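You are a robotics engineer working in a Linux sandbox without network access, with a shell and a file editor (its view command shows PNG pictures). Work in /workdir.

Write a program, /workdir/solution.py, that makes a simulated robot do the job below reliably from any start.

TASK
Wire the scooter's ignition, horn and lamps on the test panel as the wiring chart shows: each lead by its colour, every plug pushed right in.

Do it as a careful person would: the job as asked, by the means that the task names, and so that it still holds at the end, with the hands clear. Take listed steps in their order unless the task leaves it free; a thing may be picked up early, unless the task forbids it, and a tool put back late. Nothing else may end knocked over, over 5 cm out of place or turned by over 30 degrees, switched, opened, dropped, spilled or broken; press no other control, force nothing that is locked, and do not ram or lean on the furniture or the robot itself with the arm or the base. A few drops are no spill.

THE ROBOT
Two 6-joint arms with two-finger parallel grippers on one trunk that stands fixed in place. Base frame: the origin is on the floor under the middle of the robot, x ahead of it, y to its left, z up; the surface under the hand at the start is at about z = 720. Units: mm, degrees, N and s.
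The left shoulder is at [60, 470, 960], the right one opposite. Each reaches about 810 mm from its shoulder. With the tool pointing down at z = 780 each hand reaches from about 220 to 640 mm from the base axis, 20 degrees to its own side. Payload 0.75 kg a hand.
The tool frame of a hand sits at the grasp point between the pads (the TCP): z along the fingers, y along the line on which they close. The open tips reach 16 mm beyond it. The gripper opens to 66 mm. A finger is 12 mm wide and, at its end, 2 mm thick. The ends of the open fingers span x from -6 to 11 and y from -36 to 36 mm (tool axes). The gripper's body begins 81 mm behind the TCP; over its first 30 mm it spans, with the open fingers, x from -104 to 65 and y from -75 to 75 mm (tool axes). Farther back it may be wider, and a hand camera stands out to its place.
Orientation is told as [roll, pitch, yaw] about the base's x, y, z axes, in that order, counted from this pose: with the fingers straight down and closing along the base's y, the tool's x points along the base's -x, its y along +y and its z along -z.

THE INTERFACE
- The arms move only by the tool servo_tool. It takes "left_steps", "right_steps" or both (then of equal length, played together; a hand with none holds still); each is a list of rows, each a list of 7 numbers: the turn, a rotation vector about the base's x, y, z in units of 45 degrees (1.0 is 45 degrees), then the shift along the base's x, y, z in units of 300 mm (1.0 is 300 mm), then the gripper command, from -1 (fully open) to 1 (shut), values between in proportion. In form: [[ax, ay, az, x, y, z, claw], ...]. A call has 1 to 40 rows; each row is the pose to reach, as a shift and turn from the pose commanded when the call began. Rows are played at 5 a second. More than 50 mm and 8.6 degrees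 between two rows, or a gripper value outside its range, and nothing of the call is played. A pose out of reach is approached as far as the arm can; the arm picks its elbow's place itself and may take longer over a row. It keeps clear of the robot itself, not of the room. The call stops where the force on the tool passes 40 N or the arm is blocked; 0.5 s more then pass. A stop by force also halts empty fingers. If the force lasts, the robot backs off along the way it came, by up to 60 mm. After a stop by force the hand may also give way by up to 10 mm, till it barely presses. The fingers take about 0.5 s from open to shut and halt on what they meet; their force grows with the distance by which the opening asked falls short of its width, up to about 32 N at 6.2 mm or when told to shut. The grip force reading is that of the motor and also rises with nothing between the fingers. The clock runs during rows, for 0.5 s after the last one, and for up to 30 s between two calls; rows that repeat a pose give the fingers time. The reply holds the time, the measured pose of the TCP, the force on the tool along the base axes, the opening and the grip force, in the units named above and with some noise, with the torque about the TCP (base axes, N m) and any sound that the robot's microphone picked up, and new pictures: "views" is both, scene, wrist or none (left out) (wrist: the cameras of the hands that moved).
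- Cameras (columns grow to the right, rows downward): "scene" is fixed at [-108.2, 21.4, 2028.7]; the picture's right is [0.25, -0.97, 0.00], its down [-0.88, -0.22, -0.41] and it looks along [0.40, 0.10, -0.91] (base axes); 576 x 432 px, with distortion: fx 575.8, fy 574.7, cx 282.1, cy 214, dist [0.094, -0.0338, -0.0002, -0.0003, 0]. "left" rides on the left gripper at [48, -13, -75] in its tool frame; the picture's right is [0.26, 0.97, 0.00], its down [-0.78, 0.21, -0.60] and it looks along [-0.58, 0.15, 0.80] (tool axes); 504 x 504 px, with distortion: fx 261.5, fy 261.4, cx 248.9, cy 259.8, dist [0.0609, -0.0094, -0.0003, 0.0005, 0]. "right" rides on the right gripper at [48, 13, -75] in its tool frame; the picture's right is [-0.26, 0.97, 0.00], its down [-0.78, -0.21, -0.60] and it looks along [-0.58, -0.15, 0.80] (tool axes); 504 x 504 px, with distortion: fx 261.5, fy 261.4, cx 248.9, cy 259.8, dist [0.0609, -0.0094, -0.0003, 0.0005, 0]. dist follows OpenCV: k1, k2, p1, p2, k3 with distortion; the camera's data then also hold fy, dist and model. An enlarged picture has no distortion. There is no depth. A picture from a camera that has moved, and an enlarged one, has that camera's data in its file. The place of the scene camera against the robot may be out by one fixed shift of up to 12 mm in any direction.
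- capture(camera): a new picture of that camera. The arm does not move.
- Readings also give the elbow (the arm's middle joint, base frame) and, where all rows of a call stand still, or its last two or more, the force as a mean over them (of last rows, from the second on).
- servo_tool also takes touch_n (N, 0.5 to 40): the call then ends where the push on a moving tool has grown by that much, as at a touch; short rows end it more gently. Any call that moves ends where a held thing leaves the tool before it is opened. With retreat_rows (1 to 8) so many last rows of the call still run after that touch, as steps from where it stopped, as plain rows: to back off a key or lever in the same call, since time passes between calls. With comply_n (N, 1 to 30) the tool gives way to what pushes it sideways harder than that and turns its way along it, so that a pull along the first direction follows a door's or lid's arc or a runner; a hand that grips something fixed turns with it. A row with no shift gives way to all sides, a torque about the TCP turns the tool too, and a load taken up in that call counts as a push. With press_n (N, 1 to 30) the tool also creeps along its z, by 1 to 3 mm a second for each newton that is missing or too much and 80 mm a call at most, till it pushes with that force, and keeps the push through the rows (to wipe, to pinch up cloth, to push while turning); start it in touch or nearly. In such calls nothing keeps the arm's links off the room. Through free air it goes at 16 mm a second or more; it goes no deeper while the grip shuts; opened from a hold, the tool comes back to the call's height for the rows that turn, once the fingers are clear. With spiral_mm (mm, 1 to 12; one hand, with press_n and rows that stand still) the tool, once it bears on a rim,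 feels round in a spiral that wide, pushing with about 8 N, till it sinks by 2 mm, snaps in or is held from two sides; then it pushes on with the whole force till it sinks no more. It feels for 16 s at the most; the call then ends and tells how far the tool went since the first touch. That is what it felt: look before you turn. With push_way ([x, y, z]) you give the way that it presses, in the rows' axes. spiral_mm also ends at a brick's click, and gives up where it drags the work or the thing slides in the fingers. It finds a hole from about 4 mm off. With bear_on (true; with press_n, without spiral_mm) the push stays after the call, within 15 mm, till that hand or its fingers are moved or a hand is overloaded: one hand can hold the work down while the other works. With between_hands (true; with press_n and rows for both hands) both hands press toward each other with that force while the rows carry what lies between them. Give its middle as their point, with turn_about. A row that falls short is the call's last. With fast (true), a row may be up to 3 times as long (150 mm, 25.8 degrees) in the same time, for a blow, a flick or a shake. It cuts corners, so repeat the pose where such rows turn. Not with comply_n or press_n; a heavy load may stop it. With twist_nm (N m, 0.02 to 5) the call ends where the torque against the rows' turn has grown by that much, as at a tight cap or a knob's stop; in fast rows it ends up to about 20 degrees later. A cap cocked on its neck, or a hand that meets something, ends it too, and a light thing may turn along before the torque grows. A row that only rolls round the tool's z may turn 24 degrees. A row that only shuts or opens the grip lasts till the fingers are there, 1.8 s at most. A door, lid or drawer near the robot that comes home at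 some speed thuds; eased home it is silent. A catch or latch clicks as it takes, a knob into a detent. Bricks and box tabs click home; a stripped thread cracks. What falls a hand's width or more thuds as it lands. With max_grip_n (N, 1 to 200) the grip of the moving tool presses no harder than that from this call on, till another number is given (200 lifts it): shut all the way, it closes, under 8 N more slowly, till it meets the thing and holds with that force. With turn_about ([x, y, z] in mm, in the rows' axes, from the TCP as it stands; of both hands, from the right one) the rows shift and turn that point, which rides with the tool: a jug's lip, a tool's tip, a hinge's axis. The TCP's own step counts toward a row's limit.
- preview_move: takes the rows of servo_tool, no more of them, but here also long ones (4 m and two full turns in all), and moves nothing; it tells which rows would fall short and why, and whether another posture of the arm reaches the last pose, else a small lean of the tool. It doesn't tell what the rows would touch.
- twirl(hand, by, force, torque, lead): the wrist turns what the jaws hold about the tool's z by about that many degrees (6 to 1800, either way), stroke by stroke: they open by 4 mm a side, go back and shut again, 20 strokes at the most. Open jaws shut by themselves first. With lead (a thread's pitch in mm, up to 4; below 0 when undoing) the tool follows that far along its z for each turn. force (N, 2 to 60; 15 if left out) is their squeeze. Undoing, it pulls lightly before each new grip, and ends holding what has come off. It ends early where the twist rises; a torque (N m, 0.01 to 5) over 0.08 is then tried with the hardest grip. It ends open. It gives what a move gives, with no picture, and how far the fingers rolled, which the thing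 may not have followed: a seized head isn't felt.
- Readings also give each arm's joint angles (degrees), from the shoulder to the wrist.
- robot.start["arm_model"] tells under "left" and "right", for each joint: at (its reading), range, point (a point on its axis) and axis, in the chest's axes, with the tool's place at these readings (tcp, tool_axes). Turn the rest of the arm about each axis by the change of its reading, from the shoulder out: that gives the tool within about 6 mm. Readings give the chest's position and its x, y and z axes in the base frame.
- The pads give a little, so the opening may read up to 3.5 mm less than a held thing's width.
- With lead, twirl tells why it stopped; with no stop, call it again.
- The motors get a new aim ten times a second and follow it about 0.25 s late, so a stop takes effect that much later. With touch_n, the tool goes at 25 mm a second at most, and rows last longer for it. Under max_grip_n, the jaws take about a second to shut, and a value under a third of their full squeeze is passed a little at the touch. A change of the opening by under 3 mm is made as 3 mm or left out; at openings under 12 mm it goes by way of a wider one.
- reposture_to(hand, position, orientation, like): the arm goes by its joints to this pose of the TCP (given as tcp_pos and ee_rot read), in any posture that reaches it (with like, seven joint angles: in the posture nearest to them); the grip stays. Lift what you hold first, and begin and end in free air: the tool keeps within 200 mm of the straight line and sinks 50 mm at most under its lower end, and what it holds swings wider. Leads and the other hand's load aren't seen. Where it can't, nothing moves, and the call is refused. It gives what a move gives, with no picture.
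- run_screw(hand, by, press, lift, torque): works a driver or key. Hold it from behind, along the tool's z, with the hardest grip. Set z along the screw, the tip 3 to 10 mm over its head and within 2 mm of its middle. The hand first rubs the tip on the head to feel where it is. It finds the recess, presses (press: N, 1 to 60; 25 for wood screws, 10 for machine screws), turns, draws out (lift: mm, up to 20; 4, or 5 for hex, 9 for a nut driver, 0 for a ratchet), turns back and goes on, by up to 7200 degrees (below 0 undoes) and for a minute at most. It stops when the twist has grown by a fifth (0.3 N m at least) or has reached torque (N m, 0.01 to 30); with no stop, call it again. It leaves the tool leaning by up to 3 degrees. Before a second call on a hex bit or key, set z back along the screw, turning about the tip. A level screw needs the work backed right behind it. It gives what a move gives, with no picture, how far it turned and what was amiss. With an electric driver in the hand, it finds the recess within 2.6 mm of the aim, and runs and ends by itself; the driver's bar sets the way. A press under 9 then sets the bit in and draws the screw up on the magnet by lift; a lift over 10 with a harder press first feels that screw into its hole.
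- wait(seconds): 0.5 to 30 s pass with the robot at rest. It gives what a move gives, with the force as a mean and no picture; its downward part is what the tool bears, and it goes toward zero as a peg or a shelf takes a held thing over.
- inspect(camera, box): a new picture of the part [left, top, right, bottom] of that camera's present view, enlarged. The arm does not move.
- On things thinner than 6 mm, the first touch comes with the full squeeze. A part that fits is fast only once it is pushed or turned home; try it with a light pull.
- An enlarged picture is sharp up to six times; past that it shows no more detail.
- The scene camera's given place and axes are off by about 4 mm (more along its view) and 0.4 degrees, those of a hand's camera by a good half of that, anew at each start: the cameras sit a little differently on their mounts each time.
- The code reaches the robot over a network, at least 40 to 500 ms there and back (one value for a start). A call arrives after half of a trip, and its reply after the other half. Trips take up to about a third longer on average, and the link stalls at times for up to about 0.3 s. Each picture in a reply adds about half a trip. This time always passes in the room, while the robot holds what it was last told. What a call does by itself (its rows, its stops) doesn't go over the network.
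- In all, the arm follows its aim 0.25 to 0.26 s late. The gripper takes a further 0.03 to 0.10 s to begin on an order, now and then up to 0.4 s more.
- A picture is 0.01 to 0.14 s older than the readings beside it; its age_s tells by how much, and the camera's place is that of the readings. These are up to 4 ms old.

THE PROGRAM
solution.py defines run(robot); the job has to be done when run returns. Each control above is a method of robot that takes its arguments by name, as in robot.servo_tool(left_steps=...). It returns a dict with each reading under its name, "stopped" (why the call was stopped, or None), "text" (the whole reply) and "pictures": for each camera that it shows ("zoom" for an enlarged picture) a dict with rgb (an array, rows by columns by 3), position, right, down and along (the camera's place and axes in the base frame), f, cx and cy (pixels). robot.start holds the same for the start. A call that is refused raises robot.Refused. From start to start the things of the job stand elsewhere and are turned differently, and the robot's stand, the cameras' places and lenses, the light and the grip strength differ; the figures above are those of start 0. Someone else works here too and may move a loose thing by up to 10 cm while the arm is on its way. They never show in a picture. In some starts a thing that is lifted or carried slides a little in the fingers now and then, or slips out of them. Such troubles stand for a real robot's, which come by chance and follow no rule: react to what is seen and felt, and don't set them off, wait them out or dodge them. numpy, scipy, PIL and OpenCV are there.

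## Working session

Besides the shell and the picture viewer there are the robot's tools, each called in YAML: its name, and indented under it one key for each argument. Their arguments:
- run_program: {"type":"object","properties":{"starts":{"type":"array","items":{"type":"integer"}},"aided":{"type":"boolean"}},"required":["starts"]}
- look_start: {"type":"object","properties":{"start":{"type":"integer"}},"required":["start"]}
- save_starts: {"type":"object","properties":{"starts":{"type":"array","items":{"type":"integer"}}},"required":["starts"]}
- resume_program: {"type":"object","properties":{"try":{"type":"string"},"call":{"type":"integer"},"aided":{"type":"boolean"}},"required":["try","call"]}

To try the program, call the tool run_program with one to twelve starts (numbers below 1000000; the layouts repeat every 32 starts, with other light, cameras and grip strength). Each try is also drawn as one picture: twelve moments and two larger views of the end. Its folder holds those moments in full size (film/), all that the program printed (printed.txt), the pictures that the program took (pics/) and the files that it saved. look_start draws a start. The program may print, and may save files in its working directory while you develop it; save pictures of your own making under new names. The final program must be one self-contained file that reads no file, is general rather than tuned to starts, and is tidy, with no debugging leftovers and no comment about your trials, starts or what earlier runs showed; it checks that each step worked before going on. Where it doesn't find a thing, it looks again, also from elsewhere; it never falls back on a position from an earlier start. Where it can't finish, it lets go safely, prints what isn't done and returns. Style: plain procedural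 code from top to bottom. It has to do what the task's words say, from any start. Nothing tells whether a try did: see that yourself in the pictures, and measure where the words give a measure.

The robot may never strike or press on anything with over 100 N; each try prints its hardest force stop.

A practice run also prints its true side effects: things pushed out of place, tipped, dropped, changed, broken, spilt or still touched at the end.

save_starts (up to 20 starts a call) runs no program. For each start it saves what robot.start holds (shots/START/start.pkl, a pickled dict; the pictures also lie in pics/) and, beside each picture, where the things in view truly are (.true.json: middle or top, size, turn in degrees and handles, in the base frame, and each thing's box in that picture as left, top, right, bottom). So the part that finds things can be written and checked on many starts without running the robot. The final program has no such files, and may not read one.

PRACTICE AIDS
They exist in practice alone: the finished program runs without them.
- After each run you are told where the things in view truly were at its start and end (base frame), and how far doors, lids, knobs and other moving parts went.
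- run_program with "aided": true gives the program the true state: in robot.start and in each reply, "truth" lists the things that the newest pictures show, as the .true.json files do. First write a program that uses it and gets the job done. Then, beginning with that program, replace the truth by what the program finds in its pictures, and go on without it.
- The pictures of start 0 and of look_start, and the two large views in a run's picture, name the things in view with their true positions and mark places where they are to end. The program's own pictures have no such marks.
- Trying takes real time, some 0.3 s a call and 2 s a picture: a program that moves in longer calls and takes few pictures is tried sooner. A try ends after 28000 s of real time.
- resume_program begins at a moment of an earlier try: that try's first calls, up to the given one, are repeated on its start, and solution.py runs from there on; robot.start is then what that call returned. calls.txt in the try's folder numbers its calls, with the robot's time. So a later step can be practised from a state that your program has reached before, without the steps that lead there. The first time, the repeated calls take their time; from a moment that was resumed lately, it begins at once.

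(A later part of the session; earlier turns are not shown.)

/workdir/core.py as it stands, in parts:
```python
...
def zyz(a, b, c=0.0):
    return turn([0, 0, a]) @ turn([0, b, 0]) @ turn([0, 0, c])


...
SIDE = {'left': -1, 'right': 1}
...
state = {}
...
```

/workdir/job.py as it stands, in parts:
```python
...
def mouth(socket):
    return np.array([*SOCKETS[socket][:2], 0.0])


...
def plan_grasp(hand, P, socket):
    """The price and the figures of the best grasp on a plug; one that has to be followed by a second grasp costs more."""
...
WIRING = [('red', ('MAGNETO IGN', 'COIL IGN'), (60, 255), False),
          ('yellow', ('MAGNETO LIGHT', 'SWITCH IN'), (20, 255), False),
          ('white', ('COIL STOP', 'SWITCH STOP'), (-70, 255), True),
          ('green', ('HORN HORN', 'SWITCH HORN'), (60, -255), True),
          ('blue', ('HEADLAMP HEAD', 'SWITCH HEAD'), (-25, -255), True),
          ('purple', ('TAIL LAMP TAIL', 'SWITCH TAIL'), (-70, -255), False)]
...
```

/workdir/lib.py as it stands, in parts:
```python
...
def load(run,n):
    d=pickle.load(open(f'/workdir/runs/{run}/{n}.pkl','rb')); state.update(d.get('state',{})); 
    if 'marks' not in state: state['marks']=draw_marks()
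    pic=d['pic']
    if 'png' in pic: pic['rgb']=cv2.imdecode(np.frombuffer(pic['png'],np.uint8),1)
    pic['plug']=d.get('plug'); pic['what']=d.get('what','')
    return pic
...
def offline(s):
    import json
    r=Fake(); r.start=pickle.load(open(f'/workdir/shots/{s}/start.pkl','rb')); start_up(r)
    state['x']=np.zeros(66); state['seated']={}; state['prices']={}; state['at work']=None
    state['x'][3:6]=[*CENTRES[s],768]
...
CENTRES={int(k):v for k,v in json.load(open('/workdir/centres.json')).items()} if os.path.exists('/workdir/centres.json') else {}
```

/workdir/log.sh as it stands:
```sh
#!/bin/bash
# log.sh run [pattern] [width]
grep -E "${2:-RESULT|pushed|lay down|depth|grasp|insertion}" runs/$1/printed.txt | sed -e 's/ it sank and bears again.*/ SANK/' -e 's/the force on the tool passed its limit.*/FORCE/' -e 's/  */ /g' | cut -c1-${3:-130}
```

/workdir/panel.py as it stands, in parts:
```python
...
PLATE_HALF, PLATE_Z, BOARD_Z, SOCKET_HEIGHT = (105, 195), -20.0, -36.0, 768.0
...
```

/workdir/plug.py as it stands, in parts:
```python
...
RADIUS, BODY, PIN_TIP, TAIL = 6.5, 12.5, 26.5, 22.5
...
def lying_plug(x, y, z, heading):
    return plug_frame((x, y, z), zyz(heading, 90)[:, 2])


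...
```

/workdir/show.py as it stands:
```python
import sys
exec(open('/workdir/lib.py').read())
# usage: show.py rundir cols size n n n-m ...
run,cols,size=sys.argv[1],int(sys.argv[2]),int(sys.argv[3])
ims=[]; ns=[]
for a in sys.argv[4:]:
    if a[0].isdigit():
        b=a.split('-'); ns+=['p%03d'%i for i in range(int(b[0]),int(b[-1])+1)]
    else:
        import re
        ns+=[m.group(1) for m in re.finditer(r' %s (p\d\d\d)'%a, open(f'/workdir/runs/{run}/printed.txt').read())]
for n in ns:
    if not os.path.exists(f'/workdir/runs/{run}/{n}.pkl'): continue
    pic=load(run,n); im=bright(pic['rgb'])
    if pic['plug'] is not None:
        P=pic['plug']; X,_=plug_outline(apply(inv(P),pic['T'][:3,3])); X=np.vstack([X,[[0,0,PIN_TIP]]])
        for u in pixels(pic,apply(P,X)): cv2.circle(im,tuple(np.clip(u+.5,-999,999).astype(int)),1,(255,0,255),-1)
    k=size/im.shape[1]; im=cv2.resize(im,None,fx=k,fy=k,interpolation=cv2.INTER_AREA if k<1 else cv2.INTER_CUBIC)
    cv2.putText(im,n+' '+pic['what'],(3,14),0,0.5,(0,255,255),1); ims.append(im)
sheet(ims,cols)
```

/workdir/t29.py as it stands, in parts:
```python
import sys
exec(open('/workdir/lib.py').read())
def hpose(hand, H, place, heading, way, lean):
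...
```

```bash
cd /workdir; ./log.sh 031_start38 "STOP|RESULT|grasp|insertion|pushed|SHORT|rest|short" 260; python3 show.py 031_start38 5 384 scene
```

```text
 320.6 l grasp 0.89 (32, 50, 0, 0) [-69.1 252.9 -27.4] -90.06 | -61 250 147 q -5 2 117 -3 64 -2 g 65.5
 352.8 l insertion 0.00 25 | -118 -83 156 q -63 25 84 23 77 -149 g 12.6
 379.5 l pushed B 3 [0.6 0.2 -5.7] 7 4 [0.5 0.0 -9.1] 10 9 [0.2 0.2 -10.0] 14 13 [0.2 0.4 -11.0] 15 17 [-0.7 0.1 -13.3] 15 20 [-0.6 -0.0 -14.6] 17 * 22 [-0.5 0.2 -15.5] 21 * | -7 17 22 q -54 39 105 68 55 -130 g 12.6
 383.0 l short -0.55 | -14 11 40 q -55 36 105 66 56 -128 g 25.6
RESULT white COIL STOP True True
dumped COIL_STOP at 383.0
 390.2 l grasp 1.43 (32, 50, -36, 0) [-127.0 63.7 -20.1] 152.94 | -142 56 148 q -42 2 115 -3 63 0 g 65.7
 411.1 l insertion 0.02 25 | -94 85 230 q -58 -4 120 51 70 -105 g 12.6
 432.1 l pushed B 3 [0.4 -0.1 -6.9] 7 9 [0.2 0.2 -9.9] 15 13 [0.1 0.3 -10.8] 17 17 [-0.3 -0.1 -14.9] 15 * 20 [-0.3 -0.2 -15.1] 19 * | -74 70 22 q -57 30 123 68 53 -141 g 12.6
 435.6 l short 0.20 | -82 64 40 q -58 27 122 64 55 -138 g 25.6
RESULT white SWITCH STOP True True
dumped SWITCH_STOP at 435.6
 445.3 r grasp 7.77 (32, 50, 0, 0) [62.2 -252.5 -28.8] 90.17 | 33 -283 128 q 42 37 67 -2 64 -2 g 65.9
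 486.0 r insertion 3.35 40 | -119 -158 161 q 66 31 74 -18 56 -7 g 12.6
 513.9 r STOP [-2.5 -3.2 0.4] stopped in row 4 (right hand): FORCE
 513.9 r pushed B 3 [-1.0 1.1 -5.7] 5 4 [0.2 1.0 -8.7] 8 9 [-0.2 0.9 -10.2] 10 13 [-0.7 1.0 -12.6] 11 17 [-0.9 1.0 -12.7] 15 20 [-1.6 1.3 -14.0] 19 * 22 [-7.2 6.9 -19.0] 0 * | -16 -60 18 q 63 62 54 -46 25 56 g 0.0
 517.4 r short 0.38 | -21 -69 35 q 63 57 59 -48 25 58 g 26.0
 538.6 r pushed B 12 [-0.0 -0.1 26.6] 10 17 [-0.3 -0.1 26.8] 15 22 [-0.2 -0.2 26.7] 22 25 [-0.3 -0.3 26.8] 26 27 [-0.4 -0.3 26.9] 26 28 [-0.6 -0.4 26.9] 29 28 [-0.6 -0.4 26.7] 29 | -3 -55 43 q 62 60 56 -54 21 62 g 6.7
 542.5 r short -0.72 | -10 -60 66 q 62 55 60 -55 20 64 g 25.8
RESULT green HORN HORN True True
 554.2 l grasp 4.14 (24, 56, -12, 1.40) [-129.8 -22.3 -26.4] 131.36 | -134 253 266 q -6 -20 116 -4 85 -6 g 65.7
 575.6 l insertion 0.29 40 | -88 41 214 q -64 15 105 54 88 -122 g 12.4
 599.4 l pushed B 3 [0.4 -0.0 -6.5] 3 4 [0.3 0.3 -9.1] 12 9 [-0.2 0.4 -10.5] 14 13 [-0.7 0.8 -13.1] 15 17 [-0.8 0.8 -14.9] 13 * 20 [-0.9 0.9 -15.3] 16 * | -78 26 19 q -64 44 103 59 75 -144 g 12.6
 602.9 l short -0.36 | -88 17 35 q -66 42 102 57 77 -142 g 25.6
RESULT green SWITCH HORN True True
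```

View /workdir/tmp/m.png

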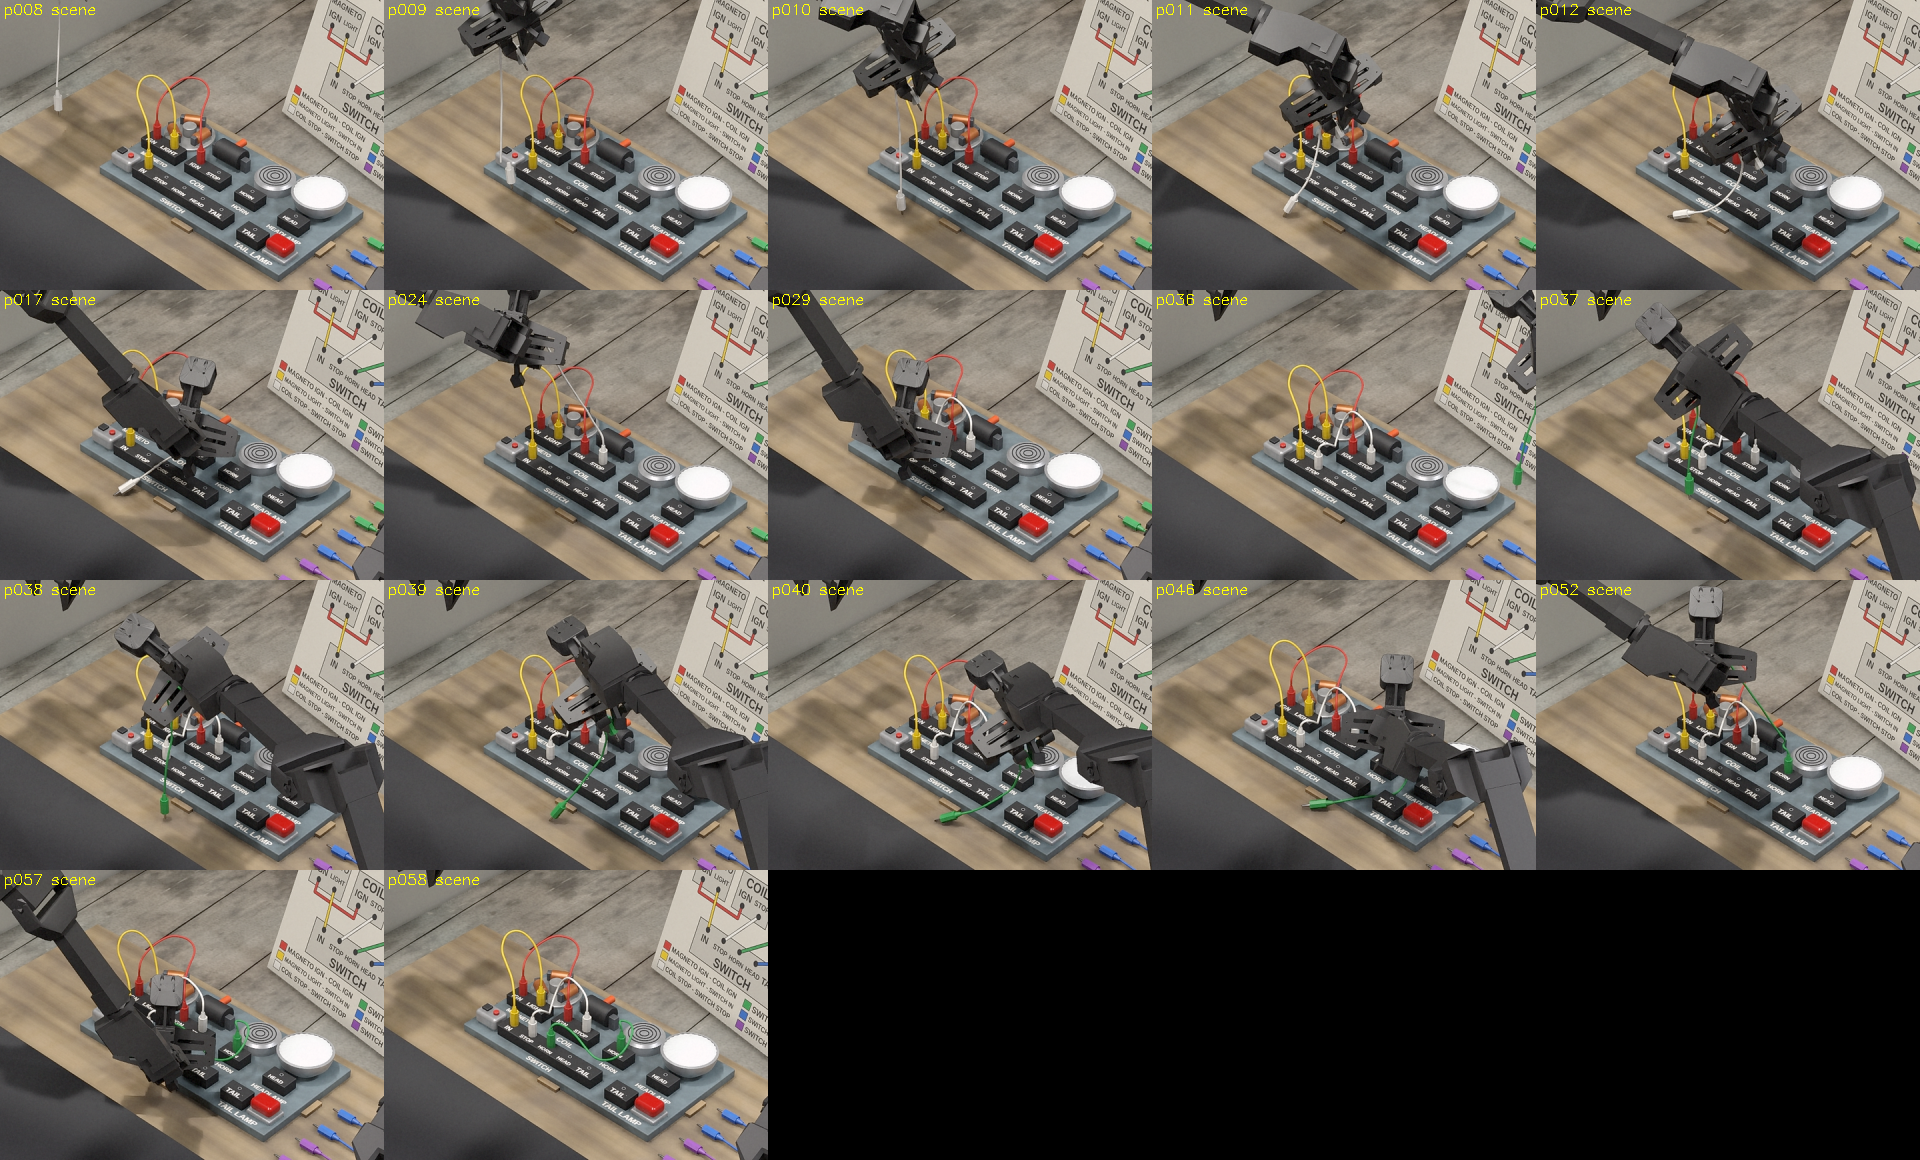

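```bash
cd /workdir; ls shots/1 shots/1/pics; python3 -c "
import json
d=json.load(open('shots/1/pics/000_scene.true.json'))
for t in (d if isinstance(d,list) else d.get('things',d))[:5]: print(t)
"; ls runs/031_start38 | grep -v pkl; ls runs/031_start38/film; python3 -c "import mujoco" ; python3 -c "import numba"; nproc; which gcc g++ cc
```

```text
shots/1:
pics
start.pkl

shots/1/pics:
000_left.json
000_left.png
000_left.true.json
000_right.json
000_right.png
000_right.true.json
000_scene.json
000_scene.png
000_scene.true.json
{'name': 'red lead', 'centre': [627.0, 482.0, 735.0], 'corners': [[652.0, 421.0, 739.0], [645.0, 528.0, 734.0], [610.0, 525.0, 734.0], [604.0, 420.0, 739.0]], 'top_z': 739.0, 'box': [167, 177, 207, 195]}
{'name': 'red plug', 'centre': [604.0, 398.0, 739.0], 'size': [14.0, 14.0, 49.0], 'yaw': 1.0, 'tilt': 90, 'foot_top_z': [731.0, 746.0], 'box': [187, 192, 200, 202]}
{'name': 'red plug', 'centre': [652.0, 399.0, 739.0], 'size': [14.0, 14.0, 49.0], 'yaw': 1.0, 'tilt': 90, 'foot_top_z': [731.0, 746.0], 'box': [206, 188, 219, 197]}
{'name': 'yellow lead', 'centre': [537.0, 481.0, 735.0], 'corners': [[562.0, 420.0, 739.0], [554.0, 526.0, 734.0], [520.0, 523.0, 734.0], [514.0, 419.0, 739.0]], 'top_z': 739.0, 'box': [130, 187, 170, 205]}
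{'name': 'yellow plug', 'centre': [514.0, 397.0, 739.0], 'size': [14.0, 14.0, 49.0], 'yaw': 1.0, 'tilt': 90, 'foot_top_z': [731.0, 746.0], 'box': [149, 203, 162, 212]}
calls.txt
film
film.png
pics
printed.txt
solution.py
00_48s.png
01_73s.png
02_100s.png
03_127s.png
04_160s.png
05_194s.png
06_246s.png
07_296s.png
08_371s.png
09_436s.png
10_540s.png
11_611s.png
2Traceback (most recent call last):
  File "<string>", line 1, in <module>
    import numba
ModuleNotFoundError: No module named 'numba'
which: no gcc in (/usr/local/sbin:/usr/local/bin:/usr/sbin:/usr/bin:/sbin:/bin)
which: no g++ in (/usr/local/sbin:/usr/local/bin:/usr/sbin:/usr/bin:/sbin:/bin)
which: no cc in (/usr/local/sbin:/usr/local/bin:/usr/sbin:/usr/bin:/sbin:/bin)
```

```bash
cd /workdir; python3 show.py 031_start38 3 640 40 46 47 52 57 58
```

```text
(no output)
```

View /workdir/tmp/m.png

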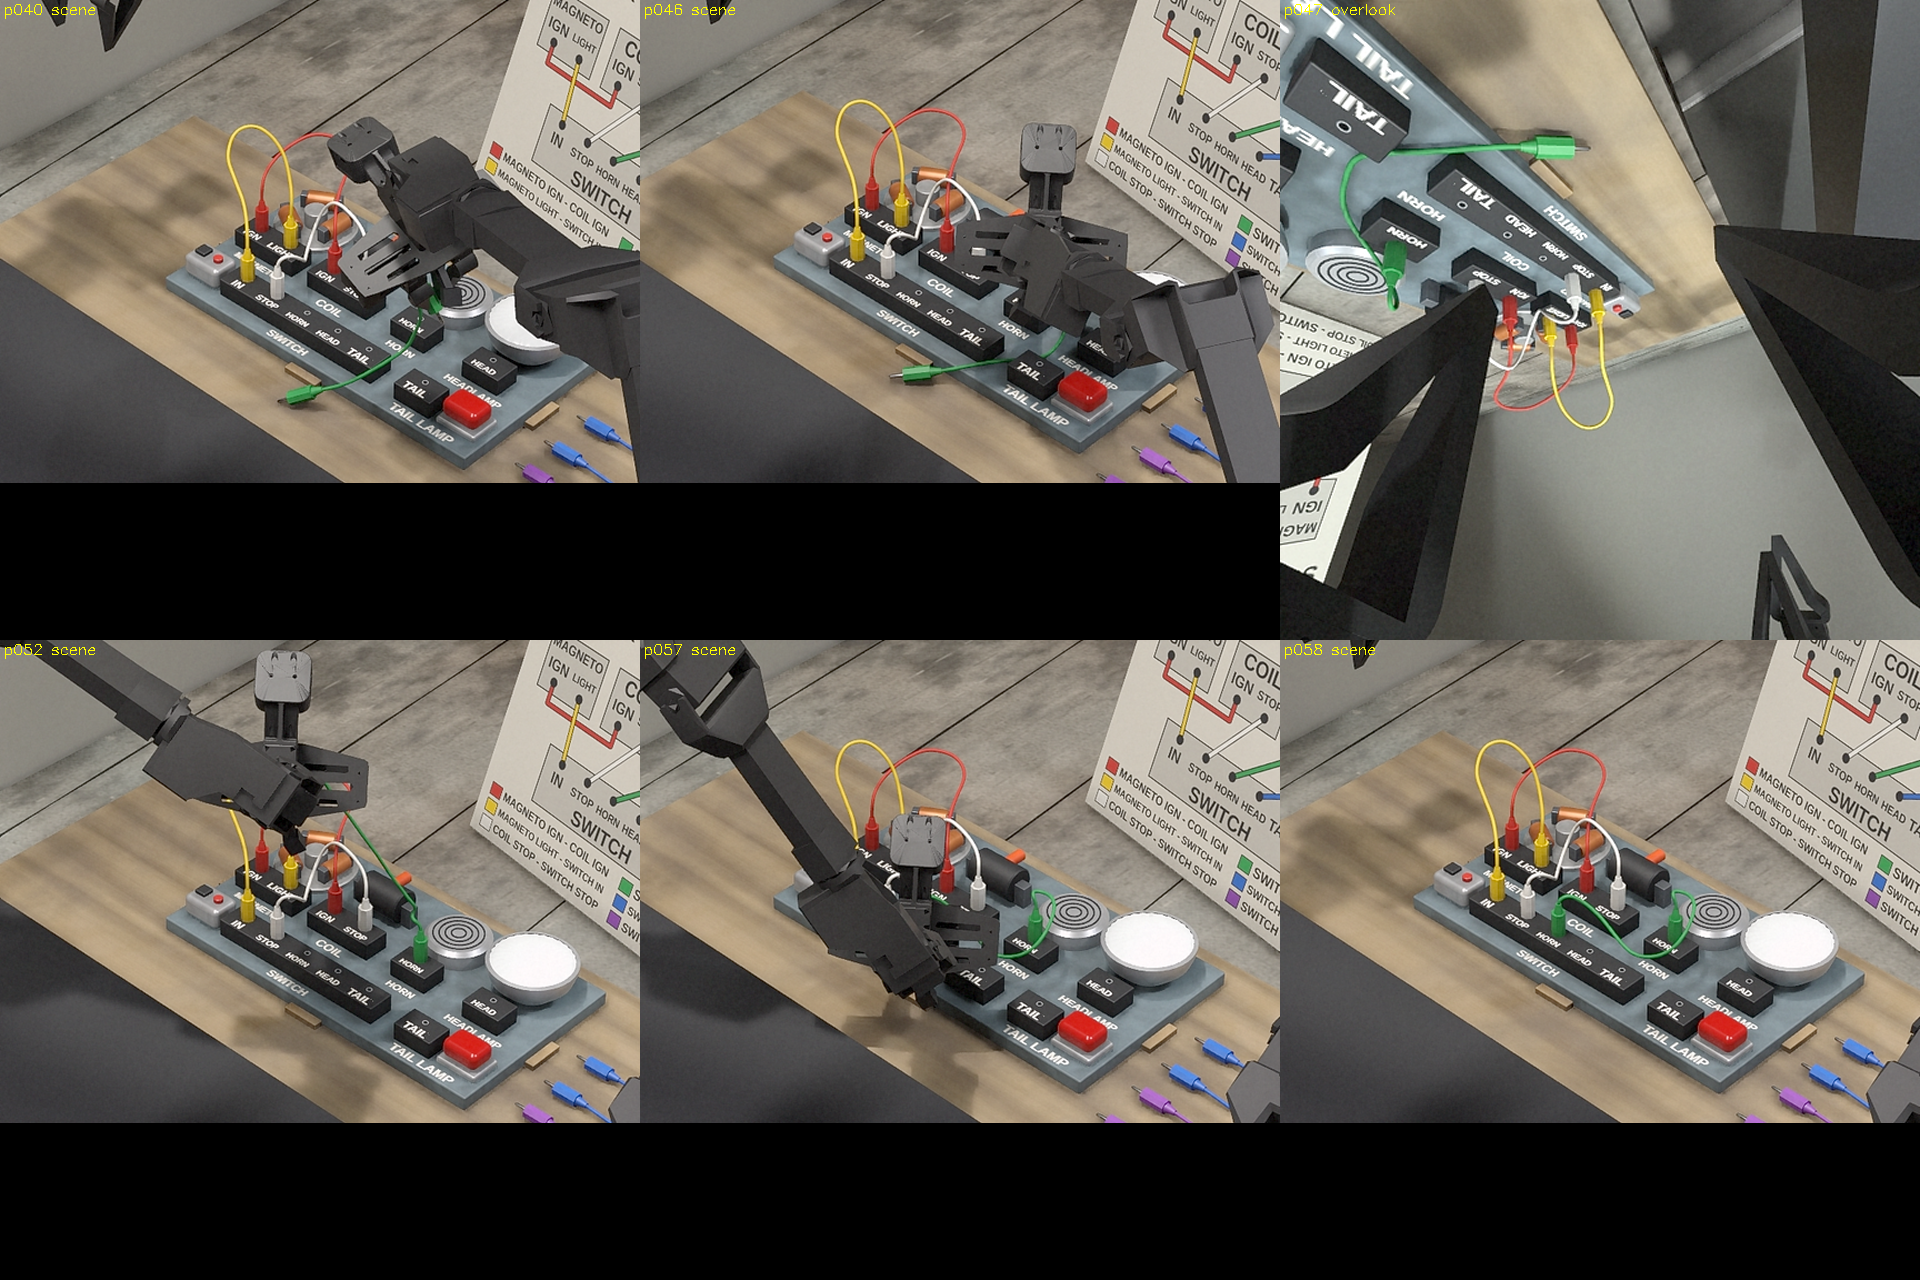

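```bash
cd /workdir; cat > t30.py <<'EOF'
import sys
exec(open('/workdir/lib.py').read())
order = [s for _, ss, _, _ in WIRING for s in ss]
col = {s: c for c, ss, _, _ in WIRING for s in ss}
for first, second in (('COIL STOP', 'SWITCH STOP'), ('HORN HORN', 'SWITCH HORN'), ('HEADLAMP HEAD', 'SWITCH HEAD')):
    print(first)
    for s in (1, 3, 5, 13, 17, 23, 25, 10):
        offline(s); state['seated'] = {k: col[k] for k in order[:order.index(second)]}
        out = []
        for az, d in eval(sys.argv[1]):
            p = mouth(first) + d * zyz(az, 90)[:, 2]
            P = lying_plug(p[0], p[1], BOARD_Z + RADIUS + 1, az)
            (price, plan), hand = min(((plan_grasp(h, P, second), h) for h in SIDE), key=lambda o: o[0][0])
            out.append('%5.1f %s %-18s' % (price, hand[0], plan))
        print('  %2d' % s, CENTRES[s], *out, flush=True)
EOF
time python3 t30.py "[(133,200),(139,200),(145,195),(155,175),(165,165),(180,155)]"
```

```text
COIL STOP
   1 [541.0, 147.0]  11.6 l (32, 105, 0, 0)      8.3 l (24, 61, -12, 1.4)   7.6 l (24, 61, -7, 1.4)    9.1 l (24, 61, -7, 1.4)    9.7 l (32, 90, 0, 0)       9.7 l (32, 90, 0, 0)    
   3 [396.0, 81.0]  14.1 l (32, 90, 0, 0)      11.4 l (24, 61, -12, 1.4)  10.7 l (24, 61, -7, 1.4)   10.7 l (32, 75, 0, 0)      10.6 l (32, 75, 0, 0)      11.0 l (32, 75, 0, 0)    
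   5 [385.0, 132.0]  16.7 l (24, 75, -12, 1.4)  12.2 l (24, 61, -12, 1.4)  11.5 l (24, 61, -7, 1.4)   12.9 l (24, 61, -7, 1.4)   12.2 l (32, 75, 0, 0)      11.3 l (32, 75, 0, 0)    
  13 [541.0, 97.0]  11.4 l (32, 105, 0, 0)      8.4 l (24, 61, -12, 1.4)   7.7 l (24, 61, -7, 1.4)    9.6 l (24, 61, -7, 1.4)    9.7 l (32, 90, 0, 0)       9.7 l (32, 90, 0, 0)    
  17 [489.0, 47.0]  12.0 l (32, 105, 0, 0)      8.5 l (24, 61, -12, 1.4)   7.8 l (24, 61, -7, 1.4)    9.6 l (24, 61, -7, 1.4)    9.7 l (32, 90, 0, 0)       9.7 l (32, 90, 0, 0)    
  23 [386.0, 163.0]  16.9 l (24, 75, -12, 1.4)  12.4 l (24, 61, -12, 1.4)  11.7 l (24, 61, -7, 1.4)   12.9 l (32, 75, 0, 0)      12.1 l (32, 75, 0, 0)      11.5 l (32, 75, 0, 0)    
  25 [433.0, 66.0]  13.5 l (32, 90, 0, 0)       9.3 l (24, 61, -12, 1.4)   8.6 l (24, 61, -7, 1.4)    9.9 l (24, 61, -7, 1.4)   10.0 l (32, 90, 0, 0)      10.0 l (32, 90, 0, 0)    
  10 [446.0, 173.0]  13.8 l (24, 120, 7, 1.4)    9.0 l (24, 61, -12, 1.4)   8.3 l (24, 61, -7, 1.4)    9.7 l (24, 61, -7, 1.4)   10.0 l (32, 90, 0, 0)       9.8 l (32, 90, 0, 0)    
HORN HORN
   1 [541.0, 147.0]  11.7 l (32, 105, 0, 0)      9.4 l (24, 61, -7, 1.4)    8.8 l (24, 61, -7, 1.4)    7.5 l (32, 61, 0, 0)       9.4 l (32, 61, 0, 0)       9.7 l (32, 90, 0, 0)    
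   3 [396.0, 81.0]  13.2 l (32, 90, 0, 0)      12.4 l (32, 75, 0, 0)      12.3 l (32, 75, 0, 0)      11.0 l (32, 61, 0, 0)      11.1 l (32, 75, 0, 0)      11.6 l (32, 75, 0, 0)    
   5 [385.0, 132.0]  13.9 l (24, 75, 0, 1.4)    11.8 l (24, 61, -7, 1.4)   11.0 l (24, 61, -7, 1.4)    9.2 l (32, 61, 0, 0)      10.5 l (32, 61, 0, 0)      11.1 l (32, 75, 0, 0)    
  13 [541.0, 97.0]  11.3 l (32, 105, 0, 0)     10.5 l (24, 61, -7, 1.4)    9.7 l (32, 90, 0, 0)       9.7 l (32, 90, 0, 0)       9.7 l (32, 90, 0, 0)       9.9 l (32, 105, 0, 0)   
  17 [489.0, 47.0]  11.5 l (32, 105, 0, 0)     10.7 l (24, 61, -7, 1.4)    9.8 l (32, 90, 0, 0)       9.8 l (32, 90, 0, 0)       9.8 l (32, 90, 0, 0)      10.1 l (32, 105, 0, 0)   
  23 [386.0, 163.0]  14.0 l (24, 75, 0, 1.4)    11.3 l (24, 61, -7, 1.4)   10.5 l (24, 61, -7, 1.4)    8.7 l (32, 61, 0, 0)      10.0 l (32, 61, 0, 0)      11.3 l (32, 75, 0, 0)    
  25 [433.0, 66.0]  12.4 l (32, 90, 0, 0)      11.3 l (24, 61, -7, 1.4)   10.1 l (32, 90, 0, 0)       9.1 l (32, 61, 0, 0)      10.1 l (32, 90, 0, 0)      10.1 l (32, 90, 0, 0)    
  10 [446.0, 173.0]  12.2 l (32, 90, 0, 0)       9.6 l (24, 61, -7, 1.4)    8.8 l (24, 61, -7, 1.4)    7.0 l (32, 61, 0, 0)       8.3 l (32, 61, 0, 0)       9.8 l (32, 90, 0, 0)    
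HEADLAMP HEAD
   1 [541.0, 147.0]  10.4 l (32, 105, 0, 0)      8.1 l (32, 61, 0, 0)       8.1 l (32, 61, 0, 0)       9.7 l (32, 90, 0, 0)       9.9 l (32, 105, 0, 0)     10.2 l (32, 105, 0, 0)   
   3 [396.0, 81.0]  13.7 r (24, 75, -7, 1.4)   12.1 r (32, 75, 0, 0)      11.6 r (32, 75, 0, 0)      11.2 r (32, 75, 0, 0)      11.1 r (32, 75, 0, 0)      11.6 r (32, 75, 0, 0)    
   5 [385.0, 132.0]  12.6 l (24, 75, 0, 1.4)    10.4 l (32, 61, 0, 0)       9.2 l (32, 61, 0, 0)      12.6 l (32, 61, 0, 0)      12.5 l (32, 75, 0, 0)      11.9 l (32, 75, 0, 0)    
  13 [541.0, 97.0]  10.2 l (32, 105, 0, 0)     10.2 l (32, 105, 0, 0)     10.0 l (32, 90, 0, 0)      10.1 l (32, 105, 0, 0)     10.3 l (32, 105, 0, 0)     11.9 r (32, 105, 0, 0)   
  17 [489.0, 47.0]   9.0 r (24, 61, -12, 1.4)   7.1 r (32, 61, 0, 0)       5.4 r (32, 61, 0, 0)       7.9 r (32, 61, 0, 0)       8.9 r (32, 61, 0, 0)       9.9 r (32, 90, 0, 0)    
  23 [386.0, 163.0]  12.0 l (24, 61, -12, 1.4)   8.7 l (32, 61, 0, 0)       7.6 l (32, 61, 0, 0)      10.7 l (32, 61, 0, 0)      11.5 l (32, 75, 0, 0)      11.2 l (32, 75, 0, 0)    
  25 [433.0, 66.0]  10.2 r (24, 61, -12, 1.4)   7.7 r (32, 61, 0, 0)       6.2 r (32, 61, 0, 0)       8.9 r (32, 61, 0, 0)      10.0 r (32, 61, 0, 0)      10.9 r (32, 90, 0, 0)    
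  10 [446.0, 173.0]   8.3 l (24, 61, -12, 1.4)   5.0 l (32, 61, 0, 0)       3.9 l (32, 61, 0, 0)       7.2 l (32, 61, 0, 0)       8.8 l (32, 61, 0, 0)       9.8 l (32, 90, 0, 0)    
real	1m0.814s
user	0m58.701s
sys	0m0.135s
```

```bash
cd /workdir; cat t24.py; python3 t24.py "['SWITCH HORN','SWITCH HEAD','SWITCH TAIL']" 028_start38 028_start55 028_start35 028_start49 028_start33 027_start5 027_start30; python3 -c "import mujoco; print(mujoco.__version__)"
```

```text
import sys,re
exec(open('/workdir/lib.py').read())
ims=[]
for run in sys.argv[2:]:
    txt=open(f'/workdir/runs/{run}/printed.txt').read()
    for sock in eval(sys.argv[1]):
        part=txt[:txt.index(sock+' True')] if sock+' True' in txt else txt[:txt.index(sock+' False')]
        part=part[part.rindex('\nRESULT',0,len(part)-30):]
        ns=re.findall(r' over (p\d\d\d)',part)
        if not ns: ims.append(np.zeros((320,320,3),np.uint8)); continue
        pic=load(run,ns[0]); im=bright(pic['rgb'],0.6)
        for u in pixels(pic,[mouth(sock)+7*zyz(a,90)[:,2] for a in range(0,360,20)]): cv2.circle(im,tuple(u.astype(int)),1,(0,255,255),-1)
        im=cv2.resize(im,(320,320),interpolation=cv2.INTER_AREA); cv2.putText(im,run[-7:]+' '+sock,(3,14),0,0.5,(0,255,255),1); ims.append(im)
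sheet(ims,6)
3.10.0
```

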